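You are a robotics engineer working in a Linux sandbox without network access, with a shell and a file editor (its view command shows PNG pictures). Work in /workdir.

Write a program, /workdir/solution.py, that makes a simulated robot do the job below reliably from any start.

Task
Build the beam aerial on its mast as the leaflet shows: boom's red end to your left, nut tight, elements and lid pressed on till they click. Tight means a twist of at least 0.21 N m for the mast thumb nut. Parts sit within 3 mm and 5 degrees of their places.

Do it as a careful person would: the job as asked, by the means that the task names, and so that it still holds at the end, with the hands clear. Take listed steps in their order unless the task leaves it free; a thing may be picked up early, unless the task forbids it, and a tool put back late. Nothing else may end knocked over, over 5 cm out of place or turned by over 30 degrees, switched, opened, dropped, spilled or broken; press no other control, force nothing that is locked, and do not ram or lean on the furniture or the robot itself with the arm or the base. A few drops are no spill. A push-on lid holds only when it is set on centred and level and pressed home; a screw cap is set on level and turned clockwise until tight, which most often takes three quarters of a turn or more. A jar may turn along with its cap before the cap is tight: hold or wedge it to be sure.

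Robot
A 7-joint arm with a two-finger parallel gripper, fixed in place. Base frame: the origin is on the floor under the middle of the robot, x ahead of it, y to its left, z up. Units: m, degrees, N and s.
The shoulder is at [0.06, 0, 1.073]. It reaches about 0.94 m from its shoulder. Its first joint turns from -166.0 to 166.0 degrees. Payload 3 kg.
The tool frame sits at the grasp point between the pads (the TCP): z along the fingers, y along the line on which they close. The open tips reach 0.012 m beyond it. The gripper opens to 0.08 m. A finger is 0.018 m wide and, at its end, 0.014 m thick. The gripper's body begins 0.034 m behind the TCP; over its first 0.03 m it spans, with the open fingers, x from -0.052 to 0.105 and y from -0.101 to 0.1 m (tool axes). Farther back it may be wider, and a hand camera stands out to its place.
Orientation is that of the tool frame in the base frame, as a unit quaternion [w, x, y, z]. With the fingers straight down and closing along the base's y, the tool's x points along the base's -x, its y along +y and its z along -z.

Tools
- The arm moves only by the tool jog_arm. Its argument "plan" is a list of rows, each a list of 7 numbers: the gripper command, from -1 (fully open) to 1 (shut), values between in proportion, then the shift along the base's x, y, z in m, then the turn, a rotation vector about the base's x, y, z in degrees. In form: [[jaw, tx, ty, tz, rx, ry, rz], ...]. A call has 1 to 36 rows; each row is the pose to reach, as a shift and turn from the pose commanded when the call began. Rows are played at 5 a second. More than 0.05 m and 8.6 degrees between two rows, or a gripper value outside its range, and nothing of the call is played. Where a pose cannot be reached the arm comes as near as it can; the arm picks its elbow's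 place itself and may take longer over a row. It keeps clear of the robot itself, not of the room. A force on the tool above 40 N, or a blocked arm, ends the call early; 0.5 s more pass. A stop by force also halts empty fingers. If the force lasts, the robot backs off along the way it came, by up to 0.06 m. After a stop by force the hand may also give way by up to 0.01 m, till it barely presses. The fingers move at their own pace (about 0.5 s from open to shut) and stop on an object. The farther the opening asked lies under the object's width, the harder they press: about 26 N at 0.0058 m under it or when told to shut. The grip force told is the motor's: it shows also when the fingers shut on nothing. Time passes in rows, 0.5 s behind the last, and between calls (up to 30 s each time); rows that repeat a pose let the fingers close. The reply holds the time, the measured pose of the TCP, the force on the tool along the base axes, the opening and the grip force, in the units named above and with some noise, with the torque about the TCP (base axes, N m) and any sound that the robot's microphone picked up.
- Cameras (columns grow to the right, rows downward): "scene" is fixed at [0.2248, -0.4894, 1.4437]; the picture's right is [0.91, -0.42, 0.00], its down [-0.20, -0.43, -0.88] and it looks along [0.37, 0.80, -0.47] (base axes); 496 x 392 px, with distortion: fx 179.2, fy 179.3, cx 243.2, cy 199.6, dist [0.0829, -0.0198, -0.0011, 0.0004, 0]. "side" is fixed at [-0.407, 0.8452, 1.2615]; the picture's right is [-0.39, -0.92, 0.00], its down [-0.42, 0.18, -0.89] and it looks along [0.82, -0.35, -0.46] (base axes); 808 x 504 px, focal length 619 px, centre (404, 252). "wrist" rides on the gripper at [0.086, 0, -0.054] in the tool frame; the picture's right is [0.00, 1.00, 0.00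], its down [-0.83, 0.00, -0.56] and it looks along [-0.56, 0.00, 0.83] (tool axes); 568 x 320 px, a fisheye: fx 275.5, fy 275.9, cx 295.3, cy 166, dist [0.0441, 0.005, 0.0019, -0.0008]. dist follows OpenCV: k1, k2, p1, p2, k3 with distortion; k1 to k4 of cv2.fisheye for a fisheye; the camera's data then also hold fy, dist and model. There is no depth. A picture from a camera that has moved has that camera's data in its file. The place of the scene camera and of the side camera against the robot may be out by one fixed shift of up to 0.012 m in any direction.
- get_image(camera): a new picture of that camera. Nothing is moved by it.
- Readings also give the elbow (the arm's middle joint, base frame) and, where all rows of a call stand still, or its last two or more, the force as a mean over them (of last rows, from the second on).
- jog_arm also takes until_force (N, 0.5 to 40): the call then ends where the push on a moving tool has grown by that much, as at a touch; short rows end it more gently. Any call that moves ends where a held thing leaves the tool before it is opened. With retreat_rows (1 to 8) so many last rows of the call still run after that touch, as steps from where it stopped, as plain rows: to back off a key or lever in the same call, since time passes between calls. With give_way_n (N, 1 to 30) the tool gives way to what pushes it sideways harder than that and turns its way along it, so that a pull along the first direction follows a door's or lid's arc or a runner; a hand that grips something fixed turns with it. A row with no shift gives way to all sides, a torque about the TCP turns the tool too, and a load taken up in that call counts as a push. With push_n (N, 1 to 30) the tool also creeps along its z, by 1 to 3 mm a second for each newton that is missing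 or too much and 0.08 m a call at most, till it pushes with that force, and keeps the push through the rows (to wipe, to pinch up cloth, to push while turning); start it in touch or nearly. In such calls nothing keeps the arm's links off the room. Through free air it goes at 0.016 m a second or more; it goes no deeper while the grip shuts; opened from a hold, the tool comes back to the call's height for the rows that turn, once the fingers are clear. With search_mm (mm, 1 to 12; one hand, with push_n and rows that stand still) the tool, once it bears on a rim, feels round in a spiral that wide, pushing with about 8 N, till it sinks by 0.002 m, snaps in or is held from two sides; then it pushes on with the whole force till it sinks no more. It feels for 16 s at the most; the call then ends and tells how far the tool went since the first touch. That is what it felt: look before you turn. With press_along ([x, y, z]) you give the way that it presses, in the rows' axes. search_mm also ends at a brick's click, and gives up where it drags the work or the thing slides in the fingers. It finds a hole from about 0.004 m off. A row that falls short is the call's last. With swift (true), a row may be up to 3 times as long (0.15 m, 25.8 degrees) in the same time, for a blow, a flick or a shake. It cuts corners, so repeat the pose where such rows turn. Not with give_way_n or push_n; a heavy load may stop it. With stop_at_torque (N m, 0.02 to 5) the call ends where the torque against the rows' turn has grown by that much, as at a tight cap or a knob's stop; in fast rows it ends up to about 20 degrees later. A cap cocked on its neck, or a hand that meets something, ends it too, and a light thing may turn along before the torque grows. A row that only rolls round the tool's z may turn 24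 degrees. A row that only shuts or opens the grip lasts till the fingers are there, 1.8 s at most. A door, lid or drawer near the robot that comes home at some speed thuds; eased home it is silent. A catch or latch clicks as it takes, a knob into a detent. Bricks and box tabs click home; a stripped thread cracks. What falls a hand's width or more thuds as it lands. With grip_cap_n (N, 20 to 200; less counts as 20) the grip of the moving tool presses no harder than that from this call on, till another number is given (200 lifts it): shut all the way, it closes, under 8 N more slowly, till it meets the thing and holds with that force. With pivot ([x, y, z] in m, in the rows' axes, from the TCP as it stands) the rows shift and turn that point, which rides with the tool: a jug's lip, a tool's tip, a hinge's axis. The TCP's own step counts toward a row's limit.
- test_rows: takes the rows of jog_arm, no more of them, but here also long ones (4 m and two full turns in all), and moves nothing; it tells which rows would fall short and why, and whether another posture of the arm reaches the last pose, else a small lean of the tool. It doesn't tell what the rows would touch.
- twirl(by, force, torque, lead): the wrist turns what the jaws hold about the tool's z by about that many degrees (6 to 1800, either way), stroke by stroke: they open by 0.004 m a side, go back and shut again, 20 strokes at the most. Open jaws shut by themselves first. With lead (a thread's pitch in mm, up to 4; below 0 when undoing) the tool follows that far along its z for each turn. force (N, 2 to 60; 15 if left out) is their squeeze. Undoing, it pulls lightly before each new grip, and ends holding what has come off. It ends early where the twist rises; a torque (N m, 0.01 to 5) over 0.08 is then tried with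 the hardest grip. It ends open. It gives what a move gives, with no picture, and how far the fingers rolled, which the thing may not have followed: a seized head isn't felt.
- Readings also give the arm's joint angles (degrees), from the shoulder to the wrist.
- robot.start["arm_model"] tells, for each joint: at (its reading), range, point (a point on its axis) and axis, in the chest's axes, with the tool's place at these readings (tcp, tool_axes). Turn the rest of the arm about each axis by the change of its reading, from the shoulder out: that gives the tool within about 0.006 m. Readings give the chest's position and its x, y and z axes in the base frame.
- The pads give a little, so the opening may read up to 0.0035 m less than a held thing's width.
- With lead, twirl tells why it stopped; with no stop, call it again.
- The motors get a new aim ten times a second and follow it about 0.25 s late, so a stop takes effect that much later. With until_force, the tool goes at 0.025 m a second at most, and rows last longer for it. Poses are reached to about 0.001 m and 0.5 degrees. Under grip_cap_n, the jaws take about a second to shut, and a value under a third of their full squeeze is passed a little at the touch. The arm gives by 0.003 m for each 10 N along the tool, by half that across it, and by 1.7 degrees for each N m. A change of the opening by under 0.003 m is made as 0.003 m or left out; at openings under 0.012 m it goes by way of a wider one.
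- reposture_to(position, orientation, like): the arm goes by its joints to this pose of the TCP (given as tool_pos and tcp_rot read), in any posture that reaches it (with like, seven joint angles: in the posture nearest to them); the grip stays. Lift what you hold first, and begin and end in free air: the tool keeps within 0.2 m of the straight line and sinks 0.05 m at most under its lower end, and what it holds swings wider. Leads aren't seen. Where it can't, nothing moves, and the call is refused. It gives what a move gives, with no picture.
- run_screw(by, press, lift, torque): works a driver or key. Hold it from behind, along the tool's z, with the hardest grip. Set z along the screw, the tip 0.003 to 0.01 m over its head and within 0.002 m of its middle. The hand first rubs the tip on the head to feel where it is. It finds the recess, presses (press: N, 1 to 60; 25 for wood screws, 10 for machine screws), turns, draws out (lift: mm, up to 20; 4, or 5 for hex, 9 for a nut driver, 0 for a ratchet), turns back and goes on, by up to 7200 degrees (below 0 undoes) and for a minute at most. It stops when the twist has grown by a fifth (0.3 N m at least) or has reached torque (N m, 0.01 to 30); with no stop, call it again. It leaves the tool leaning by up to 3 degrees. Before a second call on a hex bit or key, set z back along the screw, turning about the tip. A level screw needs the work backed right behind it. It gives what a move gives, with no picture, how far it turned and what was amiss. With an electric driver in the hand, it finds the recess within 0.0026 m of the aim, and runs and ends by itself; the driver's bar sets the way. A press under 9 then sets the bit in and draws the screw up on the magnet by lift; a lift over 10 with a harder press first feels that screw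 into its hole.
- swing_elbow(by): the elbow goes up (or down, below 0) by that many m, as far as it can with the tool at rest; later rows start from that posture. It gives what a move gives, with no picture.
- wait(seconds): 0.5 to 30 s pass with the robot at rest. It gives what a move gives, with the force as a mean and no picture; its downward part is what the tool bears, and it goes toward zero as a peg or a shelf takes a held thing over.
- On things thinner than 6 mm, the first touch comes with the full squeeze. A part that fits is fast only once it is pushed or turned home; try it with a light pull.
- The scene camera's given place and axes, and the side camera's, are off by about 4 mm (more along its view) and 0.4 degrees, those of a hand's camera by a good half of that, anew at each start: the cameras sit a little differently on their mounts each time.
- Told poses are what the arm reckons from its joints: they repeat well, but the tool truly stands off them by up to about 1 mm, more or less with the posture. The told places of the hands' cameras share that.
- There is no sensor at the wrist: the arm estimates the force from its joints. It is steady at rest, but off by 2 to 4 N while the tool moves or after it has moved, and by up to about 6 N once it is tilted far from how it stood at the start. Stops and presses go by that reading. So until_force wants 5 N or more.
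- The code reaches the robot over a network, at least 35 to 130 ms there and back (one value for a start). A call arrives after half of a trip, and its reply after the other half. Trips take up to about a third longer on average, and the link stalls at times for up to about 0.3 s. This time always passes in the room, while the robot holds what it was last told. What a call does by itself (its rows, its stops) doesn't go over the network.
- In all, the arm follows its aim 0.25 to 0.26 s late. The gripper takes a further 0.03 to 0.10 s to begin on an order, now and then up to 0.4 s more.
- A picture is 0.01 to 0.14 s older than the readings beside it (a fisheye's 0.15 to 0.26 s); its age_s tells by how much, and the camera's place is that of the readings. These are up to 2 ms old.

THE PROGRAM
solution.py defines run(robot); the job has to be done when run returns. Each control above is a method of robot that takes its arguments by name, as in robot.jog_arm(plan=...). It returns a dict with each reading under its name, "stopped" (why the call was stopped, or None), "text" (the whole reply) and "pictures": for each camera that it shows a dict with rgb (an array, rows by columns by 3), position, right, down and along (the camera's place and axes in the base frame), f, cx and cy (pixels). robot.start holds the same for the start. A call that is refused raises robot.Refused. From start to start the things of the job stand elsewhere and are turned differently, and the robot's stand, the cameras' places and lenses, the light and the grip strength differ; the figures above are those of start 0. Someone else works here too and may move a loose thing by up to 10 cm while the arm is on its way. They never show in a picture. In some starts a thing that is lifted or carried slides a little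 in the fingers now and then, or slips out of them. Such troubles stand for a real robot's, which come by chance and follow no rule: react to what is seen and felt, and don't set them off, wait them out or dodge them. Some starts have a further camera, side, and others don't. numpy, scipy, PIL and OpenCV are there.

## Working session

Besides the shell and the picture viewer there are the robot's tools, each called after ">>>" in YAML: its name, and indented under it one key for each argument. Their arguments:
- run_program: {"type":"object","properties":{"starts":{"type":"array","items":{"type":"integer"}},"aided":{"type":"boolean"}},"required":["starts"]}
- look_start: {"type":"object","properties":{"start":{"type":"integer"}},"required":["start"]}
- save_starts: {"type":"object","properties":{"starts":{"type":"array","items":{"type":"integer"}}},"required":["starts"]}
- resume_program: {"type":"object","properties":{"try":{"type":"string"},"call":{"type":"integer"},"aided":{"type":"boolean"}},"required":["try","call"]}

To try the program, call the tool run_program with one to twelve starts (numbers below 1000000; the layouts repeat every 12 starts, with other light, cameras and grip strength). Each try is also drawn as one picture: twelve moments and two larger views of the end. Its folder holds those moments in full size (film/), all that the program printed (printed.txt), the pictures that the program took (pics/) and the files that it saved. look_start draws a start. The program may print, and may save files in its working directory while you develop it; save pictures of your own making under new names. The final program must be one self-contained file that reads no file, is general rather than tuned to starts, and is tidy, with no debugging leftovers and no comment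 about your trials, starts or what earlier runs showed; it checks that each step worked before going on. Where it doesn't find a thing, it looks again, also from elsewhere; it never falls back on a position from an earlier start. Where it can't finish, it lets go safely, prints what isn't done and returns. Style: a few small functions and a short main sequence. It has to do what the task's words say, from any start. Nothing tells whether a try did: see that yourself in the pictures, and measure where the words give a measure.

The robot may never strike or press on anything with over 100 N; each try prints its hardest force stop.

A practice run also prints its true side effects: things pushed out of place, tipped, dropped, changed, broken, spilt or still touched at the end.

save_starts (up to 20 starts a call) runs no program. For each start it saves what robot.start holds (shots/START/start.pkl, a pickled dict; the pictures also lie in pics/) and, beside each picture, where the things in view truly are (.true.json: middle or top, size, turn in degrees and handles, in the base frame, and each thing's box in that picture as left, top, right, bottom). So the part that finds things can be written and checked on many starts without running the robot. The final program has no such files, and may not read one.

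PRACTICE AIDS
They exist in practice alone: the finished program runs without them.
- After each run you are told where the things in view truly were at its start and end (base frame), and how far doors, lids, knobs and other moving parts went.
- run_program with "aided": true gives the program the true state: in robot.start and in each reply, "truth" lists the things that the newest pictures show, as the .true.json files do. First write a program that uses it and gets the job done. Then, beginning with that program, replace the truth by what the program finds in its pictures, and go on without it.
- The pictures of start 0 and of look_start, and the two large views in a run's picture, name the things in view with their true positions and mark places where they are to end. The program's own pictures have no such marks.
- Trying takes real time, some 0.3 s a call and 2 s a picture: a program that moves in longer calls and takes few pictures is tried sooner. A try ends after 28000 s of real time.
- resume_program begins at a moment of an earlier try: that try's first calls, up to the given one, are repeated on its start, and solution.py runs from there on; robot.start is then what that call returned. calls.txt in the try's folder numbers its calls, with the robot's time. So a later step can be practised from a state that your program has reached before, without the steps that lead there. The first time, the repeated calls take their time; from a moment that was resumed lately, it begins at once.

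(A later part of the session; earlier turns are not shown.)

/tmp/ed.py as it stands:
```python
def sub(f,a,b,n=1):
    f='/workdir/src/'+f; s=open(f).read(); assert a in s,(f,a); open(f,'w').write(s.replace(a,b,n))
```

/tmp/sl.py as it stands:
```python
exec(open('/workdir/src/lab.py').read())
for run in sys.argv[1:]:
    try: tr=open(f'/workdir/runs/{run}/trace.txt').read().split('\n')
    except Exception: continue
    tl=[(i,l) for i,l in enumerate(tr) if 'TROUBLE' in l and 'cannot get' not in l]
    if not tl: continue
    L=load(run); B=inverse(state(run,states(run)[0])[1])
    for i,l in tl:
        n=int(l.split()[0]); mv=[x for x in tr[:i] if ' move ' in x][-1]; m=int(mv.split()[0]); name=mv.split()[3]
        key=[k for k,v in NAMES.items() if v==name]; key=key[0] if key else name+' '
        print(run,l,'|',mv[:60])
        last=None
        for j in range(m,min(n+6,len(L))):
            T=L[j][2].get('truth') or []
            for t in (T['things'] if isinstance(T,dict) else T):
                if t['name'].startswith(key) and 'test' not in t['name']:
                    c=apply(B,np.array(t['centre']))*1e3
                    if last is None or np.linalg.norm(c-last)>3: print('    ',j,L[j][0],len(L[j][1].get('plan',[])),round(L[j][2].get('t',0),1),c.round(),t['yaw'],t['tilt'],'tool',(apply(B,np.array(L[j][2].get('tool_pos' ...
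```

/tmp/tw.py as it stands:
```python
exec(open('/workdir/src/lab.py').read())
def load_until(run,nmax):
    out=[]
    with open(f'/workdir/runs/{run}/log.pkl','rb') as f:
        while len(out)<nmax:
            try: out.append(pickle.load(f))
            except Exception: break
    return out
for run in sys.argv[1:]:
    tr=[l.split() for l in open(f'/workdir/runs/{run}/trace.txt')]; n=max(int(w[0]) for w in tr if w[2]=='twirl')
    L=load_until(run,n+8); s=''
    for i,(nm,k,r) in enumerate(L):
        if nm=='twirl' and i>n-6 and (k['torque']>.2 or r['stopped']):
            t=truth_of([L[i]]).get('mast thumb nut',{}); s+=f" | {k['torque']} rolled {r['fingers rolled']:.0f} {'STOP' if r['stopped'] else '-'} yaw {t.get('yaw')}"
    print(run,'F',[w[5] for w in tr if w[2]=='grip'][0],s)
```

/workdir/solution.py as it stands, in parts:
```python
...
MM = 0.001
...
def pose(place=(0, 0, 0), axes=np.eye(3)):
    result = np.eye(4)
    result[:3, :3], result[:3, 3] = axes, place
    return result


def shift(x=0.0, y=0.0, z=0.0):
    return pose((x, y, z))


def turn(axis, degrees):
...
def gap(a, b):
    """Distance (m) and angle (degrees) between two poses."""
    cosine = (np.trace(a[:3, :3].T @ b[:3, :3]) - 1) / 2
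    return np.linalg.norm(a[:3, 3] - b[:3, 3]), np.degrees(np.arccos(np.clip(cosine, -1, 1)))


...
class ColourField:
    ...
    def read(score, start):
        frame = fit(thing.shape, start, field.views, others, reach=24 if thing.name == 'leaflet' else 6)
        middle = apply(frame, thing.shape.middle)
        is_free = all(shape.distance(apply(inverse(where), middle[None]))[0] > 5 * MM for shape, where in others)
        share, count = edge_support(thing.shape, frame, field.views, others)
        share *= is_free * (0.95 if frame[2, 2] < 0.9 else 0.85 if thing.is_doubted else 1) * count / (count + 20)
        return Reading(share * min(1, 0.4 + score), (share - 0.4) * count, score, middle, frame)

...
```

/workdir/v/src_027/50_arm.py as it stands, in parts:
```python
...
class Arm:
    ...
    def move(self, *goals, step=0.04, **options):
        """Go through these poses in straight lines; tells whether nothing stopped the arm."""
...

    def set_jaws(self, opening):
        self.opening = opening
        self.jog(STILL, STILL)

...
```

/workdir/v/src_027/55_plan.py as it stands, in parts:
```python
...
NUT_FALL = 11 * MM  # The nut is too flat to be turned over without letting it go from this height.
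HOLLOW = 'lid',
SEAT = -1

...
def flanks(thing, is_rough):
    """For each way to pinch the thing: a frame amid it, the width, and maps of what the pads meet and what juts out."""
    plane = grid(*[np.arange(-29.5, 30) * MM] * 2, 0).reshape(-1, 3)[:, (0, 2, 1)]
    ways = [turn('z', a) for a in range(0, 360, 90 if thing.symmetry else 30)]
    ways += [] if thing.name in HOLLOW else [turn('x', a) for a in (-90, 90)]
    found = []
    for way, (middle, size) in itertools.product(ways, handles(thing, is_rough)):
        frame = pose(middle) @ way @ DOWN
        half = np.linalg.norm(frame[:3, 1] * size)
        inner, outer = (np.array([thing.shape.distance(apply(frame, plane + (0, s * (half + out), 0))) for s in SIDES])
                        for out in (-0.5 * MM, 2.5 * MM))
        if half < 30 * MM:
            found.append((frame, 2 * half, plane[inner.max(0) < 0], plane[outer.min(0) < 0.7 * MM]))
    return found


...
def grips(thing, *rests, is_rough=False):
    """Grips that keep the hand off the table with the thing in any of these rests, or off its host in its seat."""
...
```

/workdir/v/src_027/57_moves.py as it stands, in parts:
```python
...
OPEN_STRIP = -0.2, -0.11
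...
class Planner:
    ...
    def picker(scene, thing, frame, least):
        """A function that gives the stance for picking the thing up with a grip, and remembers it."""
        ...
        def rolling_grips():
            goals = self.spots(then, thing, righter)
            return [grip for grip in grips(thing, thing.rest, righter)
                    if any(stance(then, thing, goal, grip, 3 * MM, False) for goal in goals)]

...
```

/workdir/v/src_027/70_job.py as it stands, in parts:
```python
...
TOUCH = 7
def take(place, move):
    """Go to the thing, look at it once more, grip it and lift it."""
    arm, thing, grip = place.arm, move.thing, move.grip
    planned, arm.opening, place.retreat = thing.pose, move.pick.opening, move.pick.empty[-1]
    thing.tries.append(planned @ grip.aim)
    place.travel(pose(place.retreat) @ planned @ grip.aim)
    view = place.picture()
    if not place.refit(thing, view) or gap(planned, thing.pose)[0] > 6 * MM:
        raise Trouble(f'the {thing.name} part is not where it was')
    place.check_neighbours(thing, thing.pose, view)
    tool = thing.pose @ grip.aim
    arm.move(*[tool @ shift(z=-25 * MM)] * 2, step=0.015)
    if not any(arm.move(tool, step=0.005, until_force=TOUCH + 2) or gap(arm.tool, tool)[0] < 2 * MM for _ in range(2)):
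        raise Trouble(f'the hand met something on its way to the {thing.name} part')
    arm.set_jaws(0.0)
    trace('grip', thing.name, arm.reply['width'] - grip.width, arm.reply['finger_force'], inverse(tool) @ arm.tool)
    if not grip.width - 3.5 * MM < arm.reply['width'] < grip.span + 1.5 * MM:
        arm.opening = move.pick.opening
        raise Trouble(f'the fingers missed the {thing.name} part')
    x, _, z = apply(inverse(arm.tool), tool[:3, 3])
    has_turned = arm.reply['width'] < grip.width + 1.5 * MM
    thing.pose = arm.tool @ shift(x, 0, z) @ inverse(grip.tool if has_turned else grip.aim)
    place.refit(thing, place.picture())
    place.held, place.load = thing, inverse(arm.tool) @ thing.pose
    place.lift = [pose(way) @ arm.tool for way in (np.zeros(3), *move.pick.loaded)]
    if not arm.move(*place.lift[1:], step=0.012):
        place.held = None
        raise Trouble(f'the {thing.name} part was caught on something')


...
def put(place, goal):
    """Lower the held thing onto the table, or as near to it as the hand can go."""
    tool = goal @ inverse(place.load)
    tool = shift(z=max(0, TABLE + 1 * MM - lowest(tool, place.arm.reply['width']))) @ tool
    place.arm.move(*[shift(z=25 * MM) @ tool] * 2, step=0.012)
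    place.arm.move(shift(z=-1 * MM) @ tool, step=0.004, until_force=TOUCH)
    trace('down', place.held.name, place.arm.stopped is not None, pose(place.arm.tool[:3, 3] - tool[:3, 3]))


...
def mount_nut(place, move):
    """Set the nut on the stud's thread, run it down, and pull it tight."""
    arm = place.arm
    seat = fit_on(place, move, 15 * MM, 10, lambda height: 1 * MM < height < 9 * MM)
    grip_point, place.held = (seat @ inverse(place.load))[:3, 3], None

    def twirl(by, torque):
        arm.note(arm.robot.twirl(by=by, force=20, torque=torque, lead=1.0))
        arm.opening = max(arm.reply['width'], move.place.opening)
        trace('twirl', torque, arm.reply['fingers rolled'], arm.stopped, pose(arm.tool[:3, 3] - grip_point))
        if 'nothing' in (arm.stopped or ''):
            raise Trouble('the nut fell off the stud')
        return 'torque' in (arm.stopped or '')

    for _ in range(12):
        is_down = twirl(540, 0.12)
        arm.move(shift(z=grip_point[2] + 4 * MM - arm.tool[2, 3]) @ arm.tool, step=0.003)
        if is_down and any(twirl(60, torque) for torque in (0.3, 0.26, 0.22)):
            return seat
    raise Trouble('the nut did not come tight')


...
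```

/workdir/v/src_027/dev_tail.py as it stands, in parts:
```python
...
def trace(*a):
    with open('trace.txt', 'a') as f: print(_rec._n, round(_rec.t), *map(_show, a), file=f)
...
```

>>> run_program:
  starts: [63,67,68,71]
  aided: true

```text
start 63: the program ran to its end; ended at 1038 s after 495 calls; force stops 0; side effects: none; picture: runs/028_start63/film.png
truly, at the start (base frame, m): aerial boom middle [0.32, 0.425, 0.747], turned -41.0 degrees; mast thumb nut middle [0.667, 0.496, 0.747], turned -88.0 degrees; white reflector element middle [0.538, 0.443, 0.75], turned 145.0 degrees; black dipole element middle [0.376, 0.536, 0.757], turned -40.0 degrees; red director element middle [0.554, 0.306, 0.75], turned 143.0 degrees; orange director element middle [0.251, 0.664, 0.75], turned -48.0 degrees; yellow director element middle [0.469, 0.47, 0.75], turned -31.0 degrees; green director element middle [0.353, 0.628, 0.753], turned -25.0 degrees; blue director element middle [0.539, 0.372, 0.753], turned -42.0 degrees; purple director element middle [0.412, 0.497, 0.753], turned -50.0 degrees; dipole lid middle [0.478, 0.686, 0.746], turned 61.0 degrees; swab tube middle [0.651, 0.156, 0.783], turned -35.0 degrees; flux jar middle [0.711, 0.216, 0.764], turned -35.0 degrees
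truly, at the end (base frame, m): aerial boom middle [0.531, 0.579, 0.807], turned -45.0 degrees; mast thumb nut middle [0.534, 0.576, 0.822], turned -57.0 degrees; white reflector element middle [0.408, 0.703, 0.817], turned 135.0 degrees; black dipole element middle [0.44, 0.67, 0.821], turned -45.0 degrees; red director element middle [0.473, 0.637, 0.817], turned 135.0 degrees; orange director element middle [0.504, 0.606, 0.817], turned -45.0 degrees; yellow director element middle [0.563, 0.547, 0.817], turned -45.0 degrees; green director element middle [0.596, 0.514, 0.817], turned 135.0 degrees; blue director element middle [0.628, 0.482, 0.817], turned -45.0 degrees; purple director element middle [0.661, 0.449, 0.817], turned -45.0 degrees; dipole lid middle [0.44, 0.67, 0.836], turned 135.0 degrees; blue test plug middle [0.258, 0.772, 0.746], turned -45.0 degrees; beam aerial leaflet middle [0.741, 0.711, 0.873], turned -51.0 degrees; blue test plug middle [0.221, 0.809, 0.746], turned -45.0 degrees; blue test lead middle [0.154, 0.706, 0.743]; black test plug middle [0.183, 0.847, 0.746], turned -45.0 degrees
the part slipped out of the fingers; looking again
The aerial is built.

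start 67: the program ran to its end; ended at 886 s after 423 calls; force stops 0; side effects: none; picture: runs/028_start67/film.png
truly, at the start (base frame, m): aerial boom middle [0.408, 0.377, 0.747], turned 3.0 degrees; mast thumb nut middle [0.691, 0.569, 0.747], turned 174.0 degrees; white reflector element middle [0.521, 0.582, 0.753], turned 4.0 degrees; black dipole element middle [0.317, 0.479, 0.757], turned 5.0 degrees; red director element middle [0.666, 0.456, 0.75], turned -166.0 degrees; orange director element middle [0.187, 0.565, 0.75], turned 25.0 degrees; yellow director element middle [0.447, 0.532, 0.75], turned -7.0 degrees; green director element middle [0.248, 0.503, 0.753], turned -2.0 degrees; blue director element middle [0.576, 0.61, 0.753], turned -9.0 degrees; purple director element middle [0.385, 0.495, 0.753], turned -4.0 degrees; dipole lid middle [0.274, 0.75, 0.746], turned -39.0 degrees; blue test lead middle [0.06, 0.458, 0.743]; blue test plug middle [0.086, 0.578, 0.746], turned 0.0 degrees; blue test plug middle [0.034, 0.578, 0.746], turned 0.0 degrees; black test plug middle [-0.019, 0.578, 0.746], turned 0.0 degrees; black test lead middle [-0.045, 0.458, 0.743]
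truly, at the end (base frame, m): aerial boom middle [0.417, 0.635, 0.807], turned 0.0 degrees; mast thumb nut middle [0.42, 0.635, 0.822], turned 141.0 degrees; white reflector element middle [0.242, 0.635, 0.817], turned 0.0 degrees; black dipole element middle [0.288, 0.635, 0.821], turned -1.0 degrees; red director element middle [0.334, 0.635, 0.817], turned -1.0 degrees; orange director element middle [0.378, 0.635, 0.817], turned 180.0 degrees; yellow director element middle [0.462, 0.634, 0.817], turned 179.0 degrees; green director element middle [0.508, 0.634, 0.817], turned 0.0 degrees; blue director element middle [0.554, 0.634, 0.817], turned 0.0 degrees; purple director element middle [0.6, 0.634, 0.817], turned 0.0 degrees; dipole lid middle [0.288, 0.635, 0.836], turned 179.0 degrees; blue test plug middle [0.086, 0.578, 0.746], turned 0.0 degrees; blue test plug middle [0.034, 0.578, 0.746], turned 0.0 degrees; beam aerial leaflet middle [0.551, 0.823, 0.873], turned -2.0 degrees; blue test lead middle [0.06, 0.458, 0.743]; black test plug middle [-0.019, 0.578, 0.746], turned 0.0 degrees
The aerial is built.

start 68: the program ran to its end; ended at 1401 s after 695 calls; force stops 0; side effects: none; picture: runs/028_start68/film.png
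truly, at the start (base frame, m): aerial boom middle [0.476, 0.292, 0.747], turned -89.0 degrees; mast thumb nut middle [0.767, 0.025, 0.747], turned 46.0 degrees; white reflector element middle [0.63, 0.15, 0.75], turned 83.0 degrees; black dipole element middle [0.619, 0.319, 0.757], turned -93.0 degrees; red director element middle [0.508, -0.006, 0.75], turned 161.0 degrees; orange director element middle [0.665, 0.459, 0.75], turned -46.0 degrees; yellow director element middle [0.555, 0.242, 0.753], turned -99.0 degrees; green director element middle [0.554, 0.397, 0.753], turned -95.0 degrees; blue director element middle [0.642, 0.072, 0.75], turned 85.0 degrees; purple director element middle [0.666, 0.257, 0.75], turned 104.0 degrees; dipole lid middle [0.808, 0.46, 0.746], turned 110.0 degrees; swab tube middle [0.52, -0.15, 0.783], turned -80.0 degrees; flux jar middle [0.605, -0.15, 0.764], turned -80.0 degrees; alcohol bottle middle [0.69, -0.15, 0.789], turned -80.0 degrees
truly, at the end (base frame, m): aerial boom middle [0.735, 0.233, 0.807], turned -89.0 degrees; mast thumb nut middle [0.735, 0.23, 0.822], turned 117.0 degrees; white reflector element middle [0.732, 0.408, 0.817], turned 91.0 degrees; black dipole element middle [0.733, 0.362, 0.821], turned -89.0 degrees; red director element middle [0.733, 0.316, 0.817], turned 91.0 degrees; orange director element middle [0.734, 0.272, 0.817], turned 91.0 degrees; yellow director element middle [0.736, 0.188, 0.817], turned -89.0 degrees; green director element middle [0.737, 0.142, 0.817], turned -89.0 degrees; blue director element middle [0.738, 0.096, 0.817], turned -89.0 degrees; purple director element middle [0.738, 0.05, 0.817], turned -89.0 degrees; dipole lid middle [0.733, 0.362, 0.836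], turned -89.0 degrees; beam aerial leaflet middle [0.927, 0.189, 0.873], turned -92.0 degrees; blue test plug middle [0.678, 0.564, 0.746], turned -90.0 degrees; blue test plug middle [0.678, 0.616, 0.746], turned -90.0 degrees; blue test lead middle [0.558, 0.59, 0.743]; black test plug middle [0.678, 0.669, 0.746], turned -90.0 degrees
the orange part has shifted in the fingers; looking again
the part slipped out of the fingers; looking again
the part slipped out of the fingers; looking again
the part slipped out of the fingers; looking again
The aerial is built.

start 71: the program ran to its end; ended at 909 s after 419 calls; force stops 0; side effects: none; picture: runs/028_start71/film.png
truly, at the start (base frame, m): aerial boom middle [0.3, 0.393, 0.747], turned -45.0 degrees; mast thumb nut middle [0.691, 0.368, 0.747], turned 30.0 degrees; white reflector element middle [0.459, 0.372, 0.753], turned -49.0 degrees; black dipole element middle [0.363, 0.53, 0.757], turned -55.0 degrees; red director element middle [0.547, 0.278, 0.753], turned -67.0 degrees; orange director element middle [0.222, 0.62, 0.75], turned 100.0 degrees; yellow director element middle [0.417, 0.393, 0.753], turned -44.0 degrees; green director element middle [0.293, 0.552, 0.75], turned 140.0 degrees; blue director element middle [0.512, 0.335, 0.75], turned -56.0 degrees; purple director element middle [0.446, 0.515, 0.753], turned -40.0 degrees; dipole lid middle [0.356, 0.62, 0.746], turned -158.0 degrees; swab tube middle [0.615, 0.12, 0.783], turned -35.0 degrees; flux jar middle [0.675, 0.18, 0.764], turned -35.0 degrees
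truly, at the end (base frame, m): aerial boom middle [0.496, 0.543, 0.807], turned -46.0 degrees; mast thumb nut middle [0.499, 0.541, 0.822], turned 117.0 degrees; white reflector element middle [0.374, 0.668, 0.817], turned -46.0 degrees; black dipole element middle [0.406, 0.635, 0.821], turned -46.0 degrees; red director element middle [0.438, 0.602, 0.817], turned -46.0 degrees; orange director element middle [0.469, 0.571, 0.817], turned -46.0 degrees; yellow director element middle [0.528, 0.511, 0.817], turned -46.0 degrees; green director element middle [0.56, 0.478, 0.817], turned 134.0 degrees; blue director element middle [0.592, 0.445, 0.817], turned -46.0 degrees; purple director element middle [0.624, 0.412, 0.817], turned -45.0 degrees; dipole lid middle [0.406, 0.635, 0.836], turned 134.0 degrees; beam aerial leaflet middle [0.6, 0.676, 0.873], turned -28.0 degrees; blue test plug middle [0.222, 0.737, 0.746], turned -45.0 degrees; blue test plug middle [0.186, 0.774, 0.746], turned -45.0 degrees; blue test lead middle [0.119, 0.67, 0.743]; black test plug middle [0.148, 0.811, 0.746], turned -45.0 degrees
the yellow part has been moved; looking again
The aerial is built.
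```

```bash
cd /workdir && export OMP_NUM_THREADS=1; python3 /tmp/tw.py 028_start63 028_start67 028_start68 028_start71; for s in 63 67 68 71; do grep -c snap runs/028_start$s/trace.txt; done; python3 /tmp/sl.py 028_start63 028_start68 | cut -c1-170
```

```text
028_start63 F 29.00  | 0.12 rolled 520 STOP yaw -39.0 | 0.3 rolled 17 STOP yaw -57.0
028_start67 F 23.90  | 0.12 rolled 2 STOP yaw 158.0 | 0.3 rolled 2 STOP yaw 141.0
028_start68 F 22.90  | 0.12 rolled 521 STOP yaw 135.0 | 0.3 rolled 2 STOP yaw 117.0
028_start71 F 27.80  | 0.12 rolled 2 STOP yaw 138.0 | 0.3 rolled 11 STOP yaw 117.0
9
9
9
9
028_start63 138 418 TROUBLE the part slipped out of the fingers | 128 400 move white rest 1 lean -30 60 w25 a62.0 open 39 39 c
     128 get_image 0 0 [  88. -120.   10.] -46.0 90 tool [  40. -790. -740.]
     137 jog_arm 4 416.0 [  87. -119.   55.] 37.0 90 tool [ 102. -120.   67.]
     138 jog_arm 35 418.2 [  54. -116.   13.] 128.0 0 tool [  98. -127.   76.]
028_start68 276 654 TROUBLE the orange part has shifted in the fingers | 263 632 move orange rest 1 lean -5 -5 w25 a249.0 open 39 39 
     263 jog_arm 3 631.6 [-229.  -75.   10.] -46.0 90 tool [-86.  -6. 133.]
     272 jog_arm 4 645.5 [-229.  -75.   55.] 4.0 90 tool [-233.  -80.   60.]
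     273 jog_arm 26 651.4 [-235. -190.   41.] 98.0 143 tool [-230. -189.   65.]
     274 jog_arm 7 653.4 [-234. -245.   36.] 118.0 144 tool [-229. -242.   60.]
     277 jog_arm 10 657.3 [-234. -245.   81.] 118.0 144 tool [-229. -242.  105.]
     278 jog_arm 26 663.2 [-231. -116.   41.] -28.0 144 tool [-233. -121.   66.]
     279 jog_arm 7 665.2 [-231.  -76.   35.] -48.0 144 tool [-234.  -79.   59.]
     280 jog_arm 9 666.9 [-231.  -76.   16.] -48.0 144 tool [-234.  -79.   40.]
     281 jog_arm 2 668.1 [-224.  -70.   12.] -48.0 180 tool [-234.  -79.   40.]
028_start68 351 783 TROUBLE the part slipped out of the fingers | 342 769 move orange rest 1 lean 0 0 w25 a270.0 open 39 39 co
     342 get_image 0 0 [ 226. -212.   10.] -180.0 90 tool [ 230. -740. -740.]
     351 jog_arm 4 782.8 [ 225. -196.   10.] -176.0 90 tool [ 225. -207.   59.]
028_start68 434 954 TROUBLE the part slipped out of the fingers | 425 915 move orange rest 1 lean 0 0 w25 a270.0 open 39 39 co
     425 get_image 0 0 [ 225. -196.   10.] -176.0 90 tool [ 230. -740. -740.]
     434 jog_arm 4 953.6 [ 207. -217.   12.] 168.0 100 tool [ 224. -191.   59.]
028_start68 509 1084 TROUBLE the part slipped out of the fingers | 499 1068 move yellow MOUNT 0 lean 0 0 w20 a198.0 open 34 23 
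     499 jog_arm 3 1067.8 [ -12. -185.   13.] -99.0 0 tool [-42.  -5. 134.]
     508 jog_arm 4 1081.3 [ -12. -185.   58.] -99.0 0 tool [ -11. -185.   70.]
     509 jog_arm 13 1083.5 [  39. -114.   13.] -89.0 0 tool [ 42. -68. 134.]
```

```bash
cd /workdir && python3 - <<'E'
import glob,re
n=0;bad=[];t=0;hi=[]
for f in sorted(glob.glob('runs/02[2-8]_*/trace.txt')):
    for l in open(f):
        w=l.split()
        if w[2]=='down':
            z=float(re.findall(r'\[([^\]]*)\]',l)[0].split()[2]); n+=1
            if z>2.5: bad.append((f[5:16],w[0],w[3],z))
        if w[2]=='touch':
            t+=1; v=w[4]; z=float(v[:-2]) if v.endswith('mm') else float(v)*1e3
            if z>12 and w[3]!='boom' or z>27: hi.append((f[5:16],w[0],w[3],z))
print(n,bad); print(t,hi)
E
cat runs/02[2-8]_*/trace.txt | grep TROUBLE | grep -v monkey | cut -d' ' -f4- | sed -E 's/(white|black|red|orange|yellow|green|blue|purple) part/ELEMENT/' | cut -c1-80 | sort | uniq -c | sort -rn
```

```text
506 [('022_start27', '372', 'orange', 4.7), ('022_start29', '254', 'red', 4.1), ('024_start52', '567', 'black', 8.2), ('026_start48', '84', 'lid', 4.0), ('026_start53', '169', 'nut', 23.5), ('028_start63', '239', 'green', 3.7)]
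483 [('022_start27', '336', 'red', 12.6), ('022_start28', '125', 'white', 12.4), ('022_start28', '278', 'yellow', 12.3), ('026_start49', '396', 'red', 12.3), ('026_start50', '441', 'green', 12.1), ('026_start56', '377', 'red', 12.2), ('028_start68', '669', 'purple', 12.3)]
     25 the hand cannot get at the nut part
     16 the part slipped out of the fingers
     14 the nut part is not where it was
     14 the lid part did not go onto its seat
     11 the hand cannot get at the lid part
     10 the nut part was not found
      7 the fingers missed the lid part
      5 the ELEMENT has been moved
      4 the ELEMENT was not found
      4 the ELEMENT is not where it was
      4 the ELEMENT did not go onto its seat
      3 the lid part has shifted in the fingers
      2 the nut part did not stay as it was set down
      2 the nut did not come tight
      2 the ELEMENT has shifted in the fingers
      1 the nut part has shifted in the fingers
      1 the nut part did not go onto its seat
      1 the nut fell off the stud
      1 the lid part is not where it was
      1 the lid part did not stay as it was set down
      1 the hand met something on its way to the ELEMENT
```

```bash
cd /workdir && export OMP_NUM_THREADS=1; cat > /tmp/ch.py <<'E'
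exec(open('/tmp/ed.py').read())
sub('50_arm.py',"""    def set_jaws(self, opening):""",'''    def feel_to(self, goal, force):
        """Go there unless something is touched. The force reading wavers, so one early stop is not believed."""
        return any(self.move(goal, step=0.005, until_force=force) or gap(self.tool, goal)[0] < 2.5 * MM for _ in range(2))

    def set_jaws(self, opening):''')
sub('70_job.py',"    if not any(arm.move(tool, step=0.005, until_force=TOUCH + 2) or gap(arm.tool, tool)[0] < 2 * MM for _ in range(2)):","    if not arm.feel_to(tool, TOUCH + 2):")
sub('70_job.py',"    place.arm.move(shift(z=-1 * MM) @ tool, step=0.004, until_force=TOUCH)","    place.arm.feel_to(shift(z=-1 * MM) @ tool, TOUCH)")
sub('70_job.py',"""        if is_down and any(twirl(60, torque) for torque in (0.3, 0.26, 0.22)):
            return seat
""","""        for torque in (0.3, 0.26, 0.22) if is_down else ():
            if twirl(60, torque):
                print(f'The nut is tight at {torque} N m.')
                return seat
""")
sub('55_plan.py',"""    ways += [] if thing.name in HOLLOW else [turn('x', a) for a in (-90, 90)]
""","""    if thing.name != 'lid':  # The lid is hollow: a pad would sink into its open side.
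        ways += [turn('x', a) for a in (-90, 90)]
""")
sub('55_plan.py',"HOLLOW = 'lid',\n","")
E
python3 /tmp/ch.py; ./build.sh final; awk 'length>128 {print FILENAME": "FNR": "$0}' solution.py; ./build.sh src/x_monkey.py
```

```text
1427 solution.py
solution.py: 891:             shifts = (s for a, b in zip(corners, corners[1:]) for s in np.linspace(a, b, 2 + int(np.linalg.norm(b - a) / 0.015))[1:])
solution.py: 1034:             return any(map(self.picker(then, thing, goal, 4 * MM), rolling_grips() if rest == thing.rest else grips(thing, rest)))
solution.py: 1124:             stations[1:1] = [pose((np.clip(y, *OPEN_STRIP) - y) * self.bench[:3, 1]) @ tool for y, tool in zip(depths, stations)]
1508 solution.py
```

>>> run_program:
  starts: [54,55,56,57,58,59]
  aided: true

```text
start 54: the program ran to its end; ended at 1625 s after 766 calls; force stops 1, the hardest at 40 N; side effects: none; picture: runs/029_start54/film.png
truly, at the start (base frame, m): aerial boom middle [0.398, 0.218, 0.747], turned -42.0 degrees; mast thumb nut middle [0.701, 0.306, 0.747], turned -24.0 degrees; white reflector element middle [0.576, 0.179, 0.753], turned -42.0 degrees; black dipole element middle [0.467, 0.349, 0.757], turned -41.0 degrees; red director element middle [0.801, 0.139, 0.75], turned 96.0 degrees; orange director element middle [0.317, 0.43, 0.75], turned -87.0 degrees; yellow director element middle [0.595, 0.3, 0.753], turned -34.0 degrees; green director element middle [0.412, 0.391, 0.753], turned -50.0 degrees; blue director element middle [0.619, 0.13, 0.753], turned -35.0 degrees; purple director element middle [0.487, 0.281, 0.75], turned 149.0 degrees; dipole lid middle [0.516, 0.622, 0.746], turned -148.0 degrees; blue test lead middle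 [0.225, 0.494, 0.743]; blue test plug middle [0.328, 0.56, 0.746], turned -45.0 degrees; blue test plug middle [0.292, 0.597, 0.746], turned -45.0 degrees; black test plug middle [0.254, 0.635, 0.746], turned -45.0 degrees; black test lead middle [0.151, 0.568, 0.743]
truly, at the end (base frame, m): aerial boom middle [0.602, 0.366, 0.807], turned -46.0 degrees; mast thumb nut middle [0.605, 0.364, 0.822], turned 70.0 degrees; white reflector element middle [0.481, 0.492, 0.817], turned -46.0 degrees; black dipole element middle [0.513, 0.459, 0.821], turned -46.0 degrees; red director element middle [0.545, 0.426, 0.817], turned -46.0 degrees; orange director element middle [0.575, 0.394, 0.817], turned -46.0 degrees; yellow director element middle [0.634, 0.334, 0.817], turned -46.0 degrees; green director element middle [0.666, 0.301, 0.817], turned -46.0 degrees; blue director element middle [0.698, 0.268, 0.817], turned -46.0 degrees; purple director element middle [0.73, 0.235, 0.817], turned -46.0 degrees; dipole lid middle [0.513, 0.459, 0.836], turned -46.0 degrees; blue test plug middle [0.328, 0.56, 0.746], turned -45.0 degrees; beam aerial leaflet middle [0.814, 0.461, 0.873], turned -61.0 degrees; blue test plug middle [0.292, 0.597, 0.746], turned -45.0 degrees; blue test lead middle [0.225, 0.494, 0.743]; black test plug middle [0.254, 0.635, 0.746], turned -45.0 degrees
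monkey dropped the nut; looking again
the nut part is not where it was; looking again
The nut is tight at 0.3 N m.
the arm was stopped on its way: stopped in row 17: the force on the tool passed its limit at 40 N (the readings are from after the stop); the commanded pose is now the measured one; looking again
monkey dropped the lid; looking again
The aerial is built.

start 55: the program ran to its end; ended at 1536 s after 770 calls; force stops 0; side effects: none; picture: runs/029_start55/film.png
truly, at the start (base frame, m): aerial boom middle [0.408, 0.377, 0.747], turned 3.0 degrees; mast thumb nut middle [0.691, 0.569, 0.747], turned 174.0 degrees; white reflector element middle [0.521, 0.582, 0.753], turned 4.0 degrees; black dipole element middle [0.317, 0.479, 0.757], turned 5.0 degrees; red director element middle [0.666, 0.456, 0.75], turned -166.0 degrees; orange director element middle [0.187, 0.565, 0.75], turned 25.0 degrees; yellow director element middle [0.447, 0.532, 0.75], turned -7.0 degrees; green director element middle [0.248, 0.503, 0.753], turned -2.0 degrees; blue director element middle [0.576, 0.61, 0.753], turned -9.0 degrees; purple director element middle [0.385, 0.495, 0.753], turned -4.0 degrees; dipole lid middle [0.274, 0.75, 0.746], turned -39.0 degrees; blue test lead middle [0.06, 0.458, 0.743]; black test lead middle [-0.045, 0.458, 0.743]; blue test plug middle [0.034, 0.578, 0.746], turned 0.0 degrees; black test plug middle [-0.019, 0.578, 0.746], turned 0.0 degrees; blue test plug middle [0.086, 0.578, 0.746], turned 0.0 degrees
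truly, at the end (base frame, m): aerial boom middle [0.416, 0.635, 0.807], turned 1.0 degrees; mast thumb nut middle [0.42, 0.635, 0.822], turned 150.0 degrees; white reflector element middle [0.242, 0.631, 0.817], turned 1.0 degrees; black dipole element middle [0.288, 0.632, 0.821], turned -179.0 degrees; red director element middle [0.334, 0.633, 0.817], turned 1.0 degrees; orange director element middle [0.378, 0.634, 0.817], turned 1.0 degrees; yellow director element middle [0.462, 0.636, 0.817], turned 1.0 degrees; green director element middle [0.508, 0.637, 0.817], turned 1.0 degrees; blue director element middle [0.554, 0.637, 0.817], turned -179.0 degrees; purple director element middle [0.6, 0.638, 0.817], turned 2.0 degrees; dipole lid middle [0.288, 0.632, 0.836], turned -179.0 degrees; blue test plug middle [0.086, 0.578, 0.746], turned 0.0 degrees; blue test plug middle [0.034, 0.578, 0.746], turned 0.0 degrees; beam aerial leaflet middle [0.551, 0.823, 0.873], turned -2.0 degrees; blue test lead middle [0.06, 0.458, 0.743]; black test plug middle [-0.019, 0.578, 0.746], turned 0.0 degrees
monkey dropped the nut; looking again
The nut is tight at 0.3 N m.
monkey dropped the black; looking again
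the black part did not stay as it was set down; looking again
monkey dropped the lid; looking again
The aerial is built.

start 56: the program ran to its end; ended at 2200 s after 1086 calls; force stops 1, the hardest at 40 N; side effects: none; picture: runs/029_start56/film.png
truly, at the start (base frame, m): aerial boom middle [0.476, 0.293, 0.747], turned -89.0 degrees; mast thumb nut middle [0.767, 0.025, 0.747], turned 46.0 degrees; white reflector element middle [0.63, 0.15, 0.75], turned 83.0 degrees; black dipole element middle [0.619, 0.319, 0.757], turned -93.0 degrees; red director element middle [0.508, -0.006, 0.75], turned 161.0 degrees; orange director element middle [0.665, 0.459, 0.75], turned -46.0 degrees; yellow director element middle [0.555, 0.242, 0.753], turned -99.0 degrees; green director element middle [0.554, 0.397, 0.753], turned -95.0 degrees; blue director element middle [0.642, 0.072, 0.75], turned 85.0 degrees; purple director element middle [0.666, 0.257, 0.75], turned 104.0 degrees; dipole lid middle [0.808, 0.46, 0.746], turned 110.0 degrees
truly, at the end (base frame, m): aerial boom middle [0.735, 0.234, 0.807], turned -90.0 degrees; mast thumb nut middle [0.735, 0.23, 0.822], turned -78.0 degrees; white reflector element middle [0.734, 0.408, 0.817], turned 90.0 degrees; black dipole element middle [0.734, 0.362, 0.821], turned -90.0 degrees; red director element middle [0.734, 0.316, 0.817], turned -90.0 degrees; orange director element middle [0.734, 0.272, 0.817], turned -90.0 degrees; yellow director element middle [0.735, 0.188, 0.817], turned -90.0 degrees; green director element middle [0.735, 0.142, 0.817], turned -90.0 degrees; blue director element middle [0.735, 0.096, 0.817], turned -90.0 degrees; purple director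 element middle [0.735, 0.05, 0.817], turned -89.0 degrees; dipole lid middle [0.734, 0.362, 0.836], turned -90.0 degrees; beam aerial leaflet middle [0.927, 0.19, 0.873], turned -92.0 degrees; blue test plug middle [0.678, 0.564, 0.746], turned -90.0 degrees; blue test plug middle [0.678, 0.616, 0.746], turned -90.0 degrees; blue test lead middle [0.558, 0.59, 0.743]; black test plug middle [0.678, 0.669, 0.746], turned -90.0 degrees
monkey dropped the nut; looking again
the fingers missed the nut part; looking again
the red part has been moved; looking again
the fingers missed the nut part; looking again
the red part has been moved; looking again
the nut part did not stay as it was set down; looking again
the nut part is not where it was; looking again
The nut is tight at 0.3 N m.
the white part did not stay as it was set down; looking again
monkey dropped the black; looking again
the arm was stopped on its way: stopped in row 18: the force on the tool passed its limit at 40 N (the readings are from after the stop); the commanded pose is now the measured one; looking again
The aerial is built.

start 57: the program ran to its end; ended at 1798 s after 889 calls; force stops 0; side effects: none; picture: runs/029_start57/film.png
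truly, at the start (base frame, m): aerial boom middle [0.282, 0.437, 0.747], turned -44.0 degrees; mast thumb nut middle [0.483, 0.43, 0.747], turned 135.0 degrees; white reflector element middle [0.468, 0.533, 0.753], turned -43.0 degrees; black dipole element middle [0.339, 0.744, 0.757], turned -35.0 degrees; red director element middle [0.54, 0.355, 0.75], turned -147.0 degrees; orange director element middle [0.131, 0.681, 0.75], turned -88.0 degrees; yellow director element middle [0.273, 0.604, 0.753], turned -50.0 degrees; green director element middle [0.207, 0.626, 0.753], turned -35.0 degrees; blue director element middle [0.54, 0.514, 0.753], turned -66.0 degrees; purple director element middle [0.374, 0.549, 0.75], turned -47.0 degrees; dipole lid middle [0.294, 0.817, 0.746], turned -56.0 degrees; swab tube middle [0.58, 0.226, 0.783], turned -35.0 degrees; flux jar middle [0.64, 0.286, 0.764], turned -35.0 degrees
truly, at the end (base frame, m): aerial boom middle [0.461, 0.649, 0.807], turned -45.0 degrees; mast thumb nut middle [0.463, 0.647, 0.822], turned -27.0 degrees; white reflector element middle [0.338, 0.773, 0.817], turned -45.0 degrees; black dipole element middle [0.37, 0.74, 0.821], turned -45.0 degrees; red director element middle [0.403, 0.708, 0.817], turned 135.0 degrees; orange director element middle [0.434, 0.676, 0.817], turned -46.0 degrees; yellow director element middle [0.493, 0.617, 0.817], turned -45.0 degrees; green director element middle [0.525, 0.584, 0.817], turned -45.0 degrees; blue director element middle [0.558, 0.552, 0.817], turned -45.0 degrees; purple director element middle [0.59, 0.519, 0.817], turned 135.0 degrees; dipole lid middle [0.37, 0.74, 0.836], turned 135.0 degrees; beam aerial leaflet middle [0.585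, 0.758, 0.873], turned -47.0 degrees; blue test plug middle [0.187, 0.843, 0.746], turned -45.0 degrees; blue test plug middle [0.15, 0.88, 0.746], turned -45.0 degrees; blue test lead middle [0.084, 0.777, 0.743]; black test plug middle [0.113, 0.917, 0.746], turned -45.0 degrees
monkey dropped the nut; looking again
the nut part did not go onto its seat; looking again
The nut is tight at 0.22 N m.
monkey dropped the black; looking again
monkey dropped the lid; looking again
The aerial is built.

start 58: the program ran to its end; ended at 1776 s after 868 calls; force stops 0; side effects: none; picture: runs/029_start58/film.png
truly, at the start (base frame, m): aerial boom middle [0.217, 0.465, 0.747], turned -44.0 degrees; mast thumb nut middle [0.593, 0.543, 0.747], turned 164.0 degrees; white reflector element middle [0.441, 0.54, 0.75], turned 32.0 degrees; black dipole element middle [0.233, 0.624, 0.757], turned -47.0 degrees; red director element middle [0.498, 0.414, 0.75], turned -42.0 degrees; orange director element middle [0.179, 0.725, 0.75], turned 128.0 degrees; yellow director element middle [0.346, 0.622, 0.75], turned 6.0 degrees; green director element middle [0.193, 0.658, 0.753], turned -50.0 degrees; blue director element middle [0.384, 0.431, 0.753], turned -45.0 degrees; purple director element middle [0.286, 0.54, 0.753], turned -23.0 degrees; dipole lid middle [0.291, 0.798, 0.746], turned 70.0 degrees; blue test lead middle [0.013, 0.777, 0.743]
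truly, at the end (base frame, m): aerial boom middle [0.39, 0.65, 0.807], turned -45.0 degrees; mast thumb nut middle [0.392, 0.647, 0.822], turned 70.0 degrees; white reflector element middle [0.267, 0.773, 0.817], turned -44.0 degrees; black dipole element middle [0.3, 0.741, 0.821], turned -45.0 degrees; red director element middle [0.332, 0.708, 0.817], turned 135.0 degrees; orange director element middle [0.363, 0.677, 0.817], turned 134.0 degrees; yellow director element middle [0.422, 0.617, 0.817], turned 134.0 degrees; green director element middle [0.455, 0.585, 0.817], turned -45.0 degrees; blue director element middle [0.487, 0.552, 0.817], turned -45.0 degrees; purple director element middle [0.52, 0.52, 0.817], turned -45.0 degrees; dipole lid middle [0.3, 0.741, 0.836], turned 135.0 degrees; blue test plug middle [0.116, 0.843, 0.746], turned -45.0 degrees; blue test plug middle [0.08, 0.88, 0.746], turned -45.0 degrees; beam aerial leaflet middle [0.63, 0.733, 0.873], turned -38.0 degrees; blue test lead middle [0.013, 0.777, 0.743]; black test plug middle [0.042, 0.917, 0.746], turned -45.0 degrees
monkey dropped the nut; looking again
the nut part did not go onto its seat; looking again
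The nut is tight at 0.3 N m.
monkey dropped the black; looking again
monkey dropped the lid; looking again
The aerial is built.

start 59: the program ran to its end; ended at 1042 s after 500 calls; force stops 0; side effects: none; picture: runs/029_start59/film.png
truly, at the start (base frame, m): aerial boom middle [0.3, 0.393, 0.747], turned -45.0 degrees; mast thumb nut middle [0.691, 0.368, 0.747], turned 30.0 degrees; white reflector element middle [0.459, 0.372, 0.753], turned -49.0 degrees; black dipole element middle [0.363, 0.53, 0.757], turned -55.0 degrees; red director element middle [0.547, 0.278, 0.753], turned -67.0 degrees; orange director element middle [0.222, 0.62, 0.75], turned 100.0 degrees; yellow director element middle [0.417, 0.393, 0.753], turned -44.0 degrees; green director element middle [0.293, 0.552, 0.75], turned 140.0 degrees; blue director element middle [0.512, 0.335, 0.75], turned -56.0 degrees; purple director element middle [0.446, 0.515, 0.753], turned -40.0 degrees; dipole lid middle [0.356, 0.62, 0.746], turned -158.0 degrees; swab tube middle [0.615, 0.12, 0.783], turned -35.0 degrees; flux jar middle [0.675, 0.18, 0.764], turned -35.0 degrees; alcohol bottle middle [0.735, 0.24, 0.789], turned -35.0 degrees
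truly, at the end (base frame, m): aerial boom middle [0.496, 0.543, 0.807], turned -46.0 degrees; mast thumb nut middle [0.499, 0.541, 0.822], turned 146.0 degrees; white reflector element middle [0.375, 0.669, 0.817], turned -46.0 degrees; black dipole element middle [0.407, 0.636, 0.821], turned -46.0 degrees; red director element middle [0.439, 0.603, 0.817], turned -46.0 degrees; orange director element middle [0.47, 0.571, 0.817], turned -46.0 degrees; yellow director element middle [0.528, 0.51, 0.817], turned -46.0 degrees; green director element middle [0.56, 0.477, 0.817], turned -46.0 degrees; blue director element middle [0.592, 0.444, 0.817], turned -46.0 degrees; purple director element middle [0.623, 0.411, 0.817], turned 134.0 degrees; dipole lid middle [0.407, 0.636, 0.836], turned 134.0 degrees; beam aerial leaflet middle [0.6, 0.676, 0.873], turned -28.0 degrees; blue test plug middle [0.222, 0.737, 0.746], turned -45.0 degrees; blue test plug middle [0.186, 0.774, 0.746], turned -45.0 degrees; blue test lead middle [0.119, 0.67, 0.743]; black test plug middle [0.148, 0.811, 0.746], turned -45.0 degrees
monkey dropped the nut; looking again
The nut is tight at 0.3 N m.
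monkey dropped the black; looking again
monkey dropped the lid; looking again
The aerial is built.
```

```bash
cd /workdir && export OMP_NUM_THREADS=1; for s in 54 56; do grep -B5 "arm was stopped" runs/029_start$s/trace.txt | cut -c1-120; done; grep twirl runs/029_start57/trace.txt | cut -c1-200; python3 /tmp/tw.py 029_start57 029_start54 029_start55 029_start56 029_start58 029_start59
```

```text
416 1030 route 7 0.12 2.00 17.0mm
419 1035 refit black 0.79 263.40 [ 0.1  0.2 -0. ][0.  0.  0.8]
422 1040 grip black -0.4mm 39.90 [-0.8  0.2 -0.1][ 0.   0.3 -0. ]
424 1041 refit black 0.62 244.40 [-0.3 -0.7  0. ][ 0.  -0.  -0.1]
425 1042 route 14 0.09 0.79 14.3mm
426 1047 TROUBLE the arm was stopped on its way: stopped in row 17: the force on the tool passed its limit at 40 N (the 
1026 2106 route 10 0.09 1.68 16.3mm
1029 2110 refit lid 0.71 91.60 [-0.2 -0.   0. ][-0. -0. -0.]
1032 2114 grip lid -0.4mm 41.80 [-0.4 -0.3  0.2][-0.1 -0.1  0. ]
1034 2116 refit lid 0.68 71.60 [ 0.6  0.1 -0. ][-0.  -0.  -0.1]
1035 2117 route 14 0.10 1.87 17.0mm
1036 2122 TROUBLE the arm was stopped on its way: stopped in row 18: the force on the tool passed its limit at 40 N (the
453 951 twirl 0.12 540.00 None [-0.6  0.7  4.8][0. 0. 0.]
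455 990 twirl 0.12 540.00 None [-0.7  0.6  1.8][0. 0. 0.]
457 1029 twirl 0.12 540.00 None [-0.6 -0.1  2.4][0. 0. 0.]
459 1069 twirl 0.12 540.00 None [-0.4  0.6  2.1][0. 0. 0.]
461 1082 twirl 0.12 2.00 the twist at the wrist rose to the torque asked for [-0.7  0.1  3.1][0. 0. 0.]
463 1096 twirl 0.30 60.00 None [0.3 0.6 4.3][0. 0. 0.]
464 1104 twirl 0.26 60.00 None [0.6 0.3 4.4][0. 0. 0.]
465 1122 twirl 0.22 17.00 the twist at the wrist rose to the torque asked for [0.3 0.6 5.1][0. 0. 0.]
029_start57 F 27.10  | 0.12 rolled 2 STOP yaw -6.0 | 0.3 rolled 60 - yaw -26.0 | 0.26 rolled 60 - yaw -27.0 | 0.22 rolled 17 STOP yaw -27.0
029_start54 F 40.40  | 0.12 rolled 2 STOP yaw 87.0 | 0.3 rolled 2 STOP yaw 70.0
029_start55 F 40.90  | 0.12 rolled 2 STOP yaw 169.0 | 0.3 rolled 1 STOP yaw 150.0
029_start56 F 42.30  | 0.12 rolled 2 STOP yaw -59.0 | 0.3 rolled 11 STOP yaw -79.0
029_start58 F 26.20  | 0.12 rolled 2 STOP yaw 91.0 | 0.3 rolled 11 STOP yaw 70.0
029_start59 F 34.20  | 0.12 rolled 2 STOP yaw 165.0 | 0.3 rolled 11 STOP yaw 146.0
```

```bash
cd /workdir && export OMP_NUM_THREADS=1; cat > /tmp/ch.py <<'E'
exec(open('/tmp/ed.py').read())
sub('55_plan.py',"""            shifts = (s for a, b in zip(corners, corners[1:]) for s in np.linspace(a, b, 2 + int(np.linalg.norm(b - a) / 0.015))[1:])
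""","""            shifts = (s for a, b in zip(corners, corners[1:])
                      for s in np.linspace(a, b, 2 + int(np.linalg.norm(b - a) / 0.015))[1:])
""")
sub('57_moves.py',"""            return any(map(self.picker(then, thing, goal, 4 * MM), rolling_grips() if rest == thing.rest else grips(thing, rest)))
""","""            wanted = rolling_grips() if rest == thing.rest else grips(thing, rest)
            return any(map(self.picker(then, thing, goal, 4 * MM), wanted))
""")
sub('60_look.py',"""            stations[1:1] = [pose((np.clip(y, *OPEN_STRIP) - y) * self.bench[:3, 1]) @ tool for y, tool in zip(depths, stations)]
""","""            stations[1:1] = [pose((np.clip(y, *OPEN_STRIP) - y) * self.bench[:3, 1]) @ tool
                             for y, tool in zip(depths, stations)]
""")
sub('70_job.py','''    """Set the nut on the stud's thread, run it down, and pull it tight."""''','''    """Set the nut on the stud's thread, run it down, and pull it tight: as hard as the pads bear, 0.22 N m at least."""''')
E
python3 /tmp/ch.py; ./build.sh final; grep -n -i -E "[^.]trace|checkpoint|restore|monkey|pickle|open\(|truth" solution.py; grep -n '#' solution.py | grep -v -- '-----'; cp solution.py v/sol_030.py; rm -rf v/src_030; cp -r src v/src_030; md5sum solution.py
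```

```text
1430 solution.py
220:# Each colour as log(red/green), log(blue/green) and the mean logarithm, then how far each of them may stray.
787:NUT_FALL = 11 * MM  # The nut is too flat to be turned over without letting it go from this height.
828:    if thing.name != 'lid':  # The lid is hollow: a pad would sink into its open side.
1087:# Where the hand camera aims on the bench (x, y), from how far, and the tool's yaw and tilt.
352a006dee9ae7bdbe3bc25a2293174e  solution.py
```

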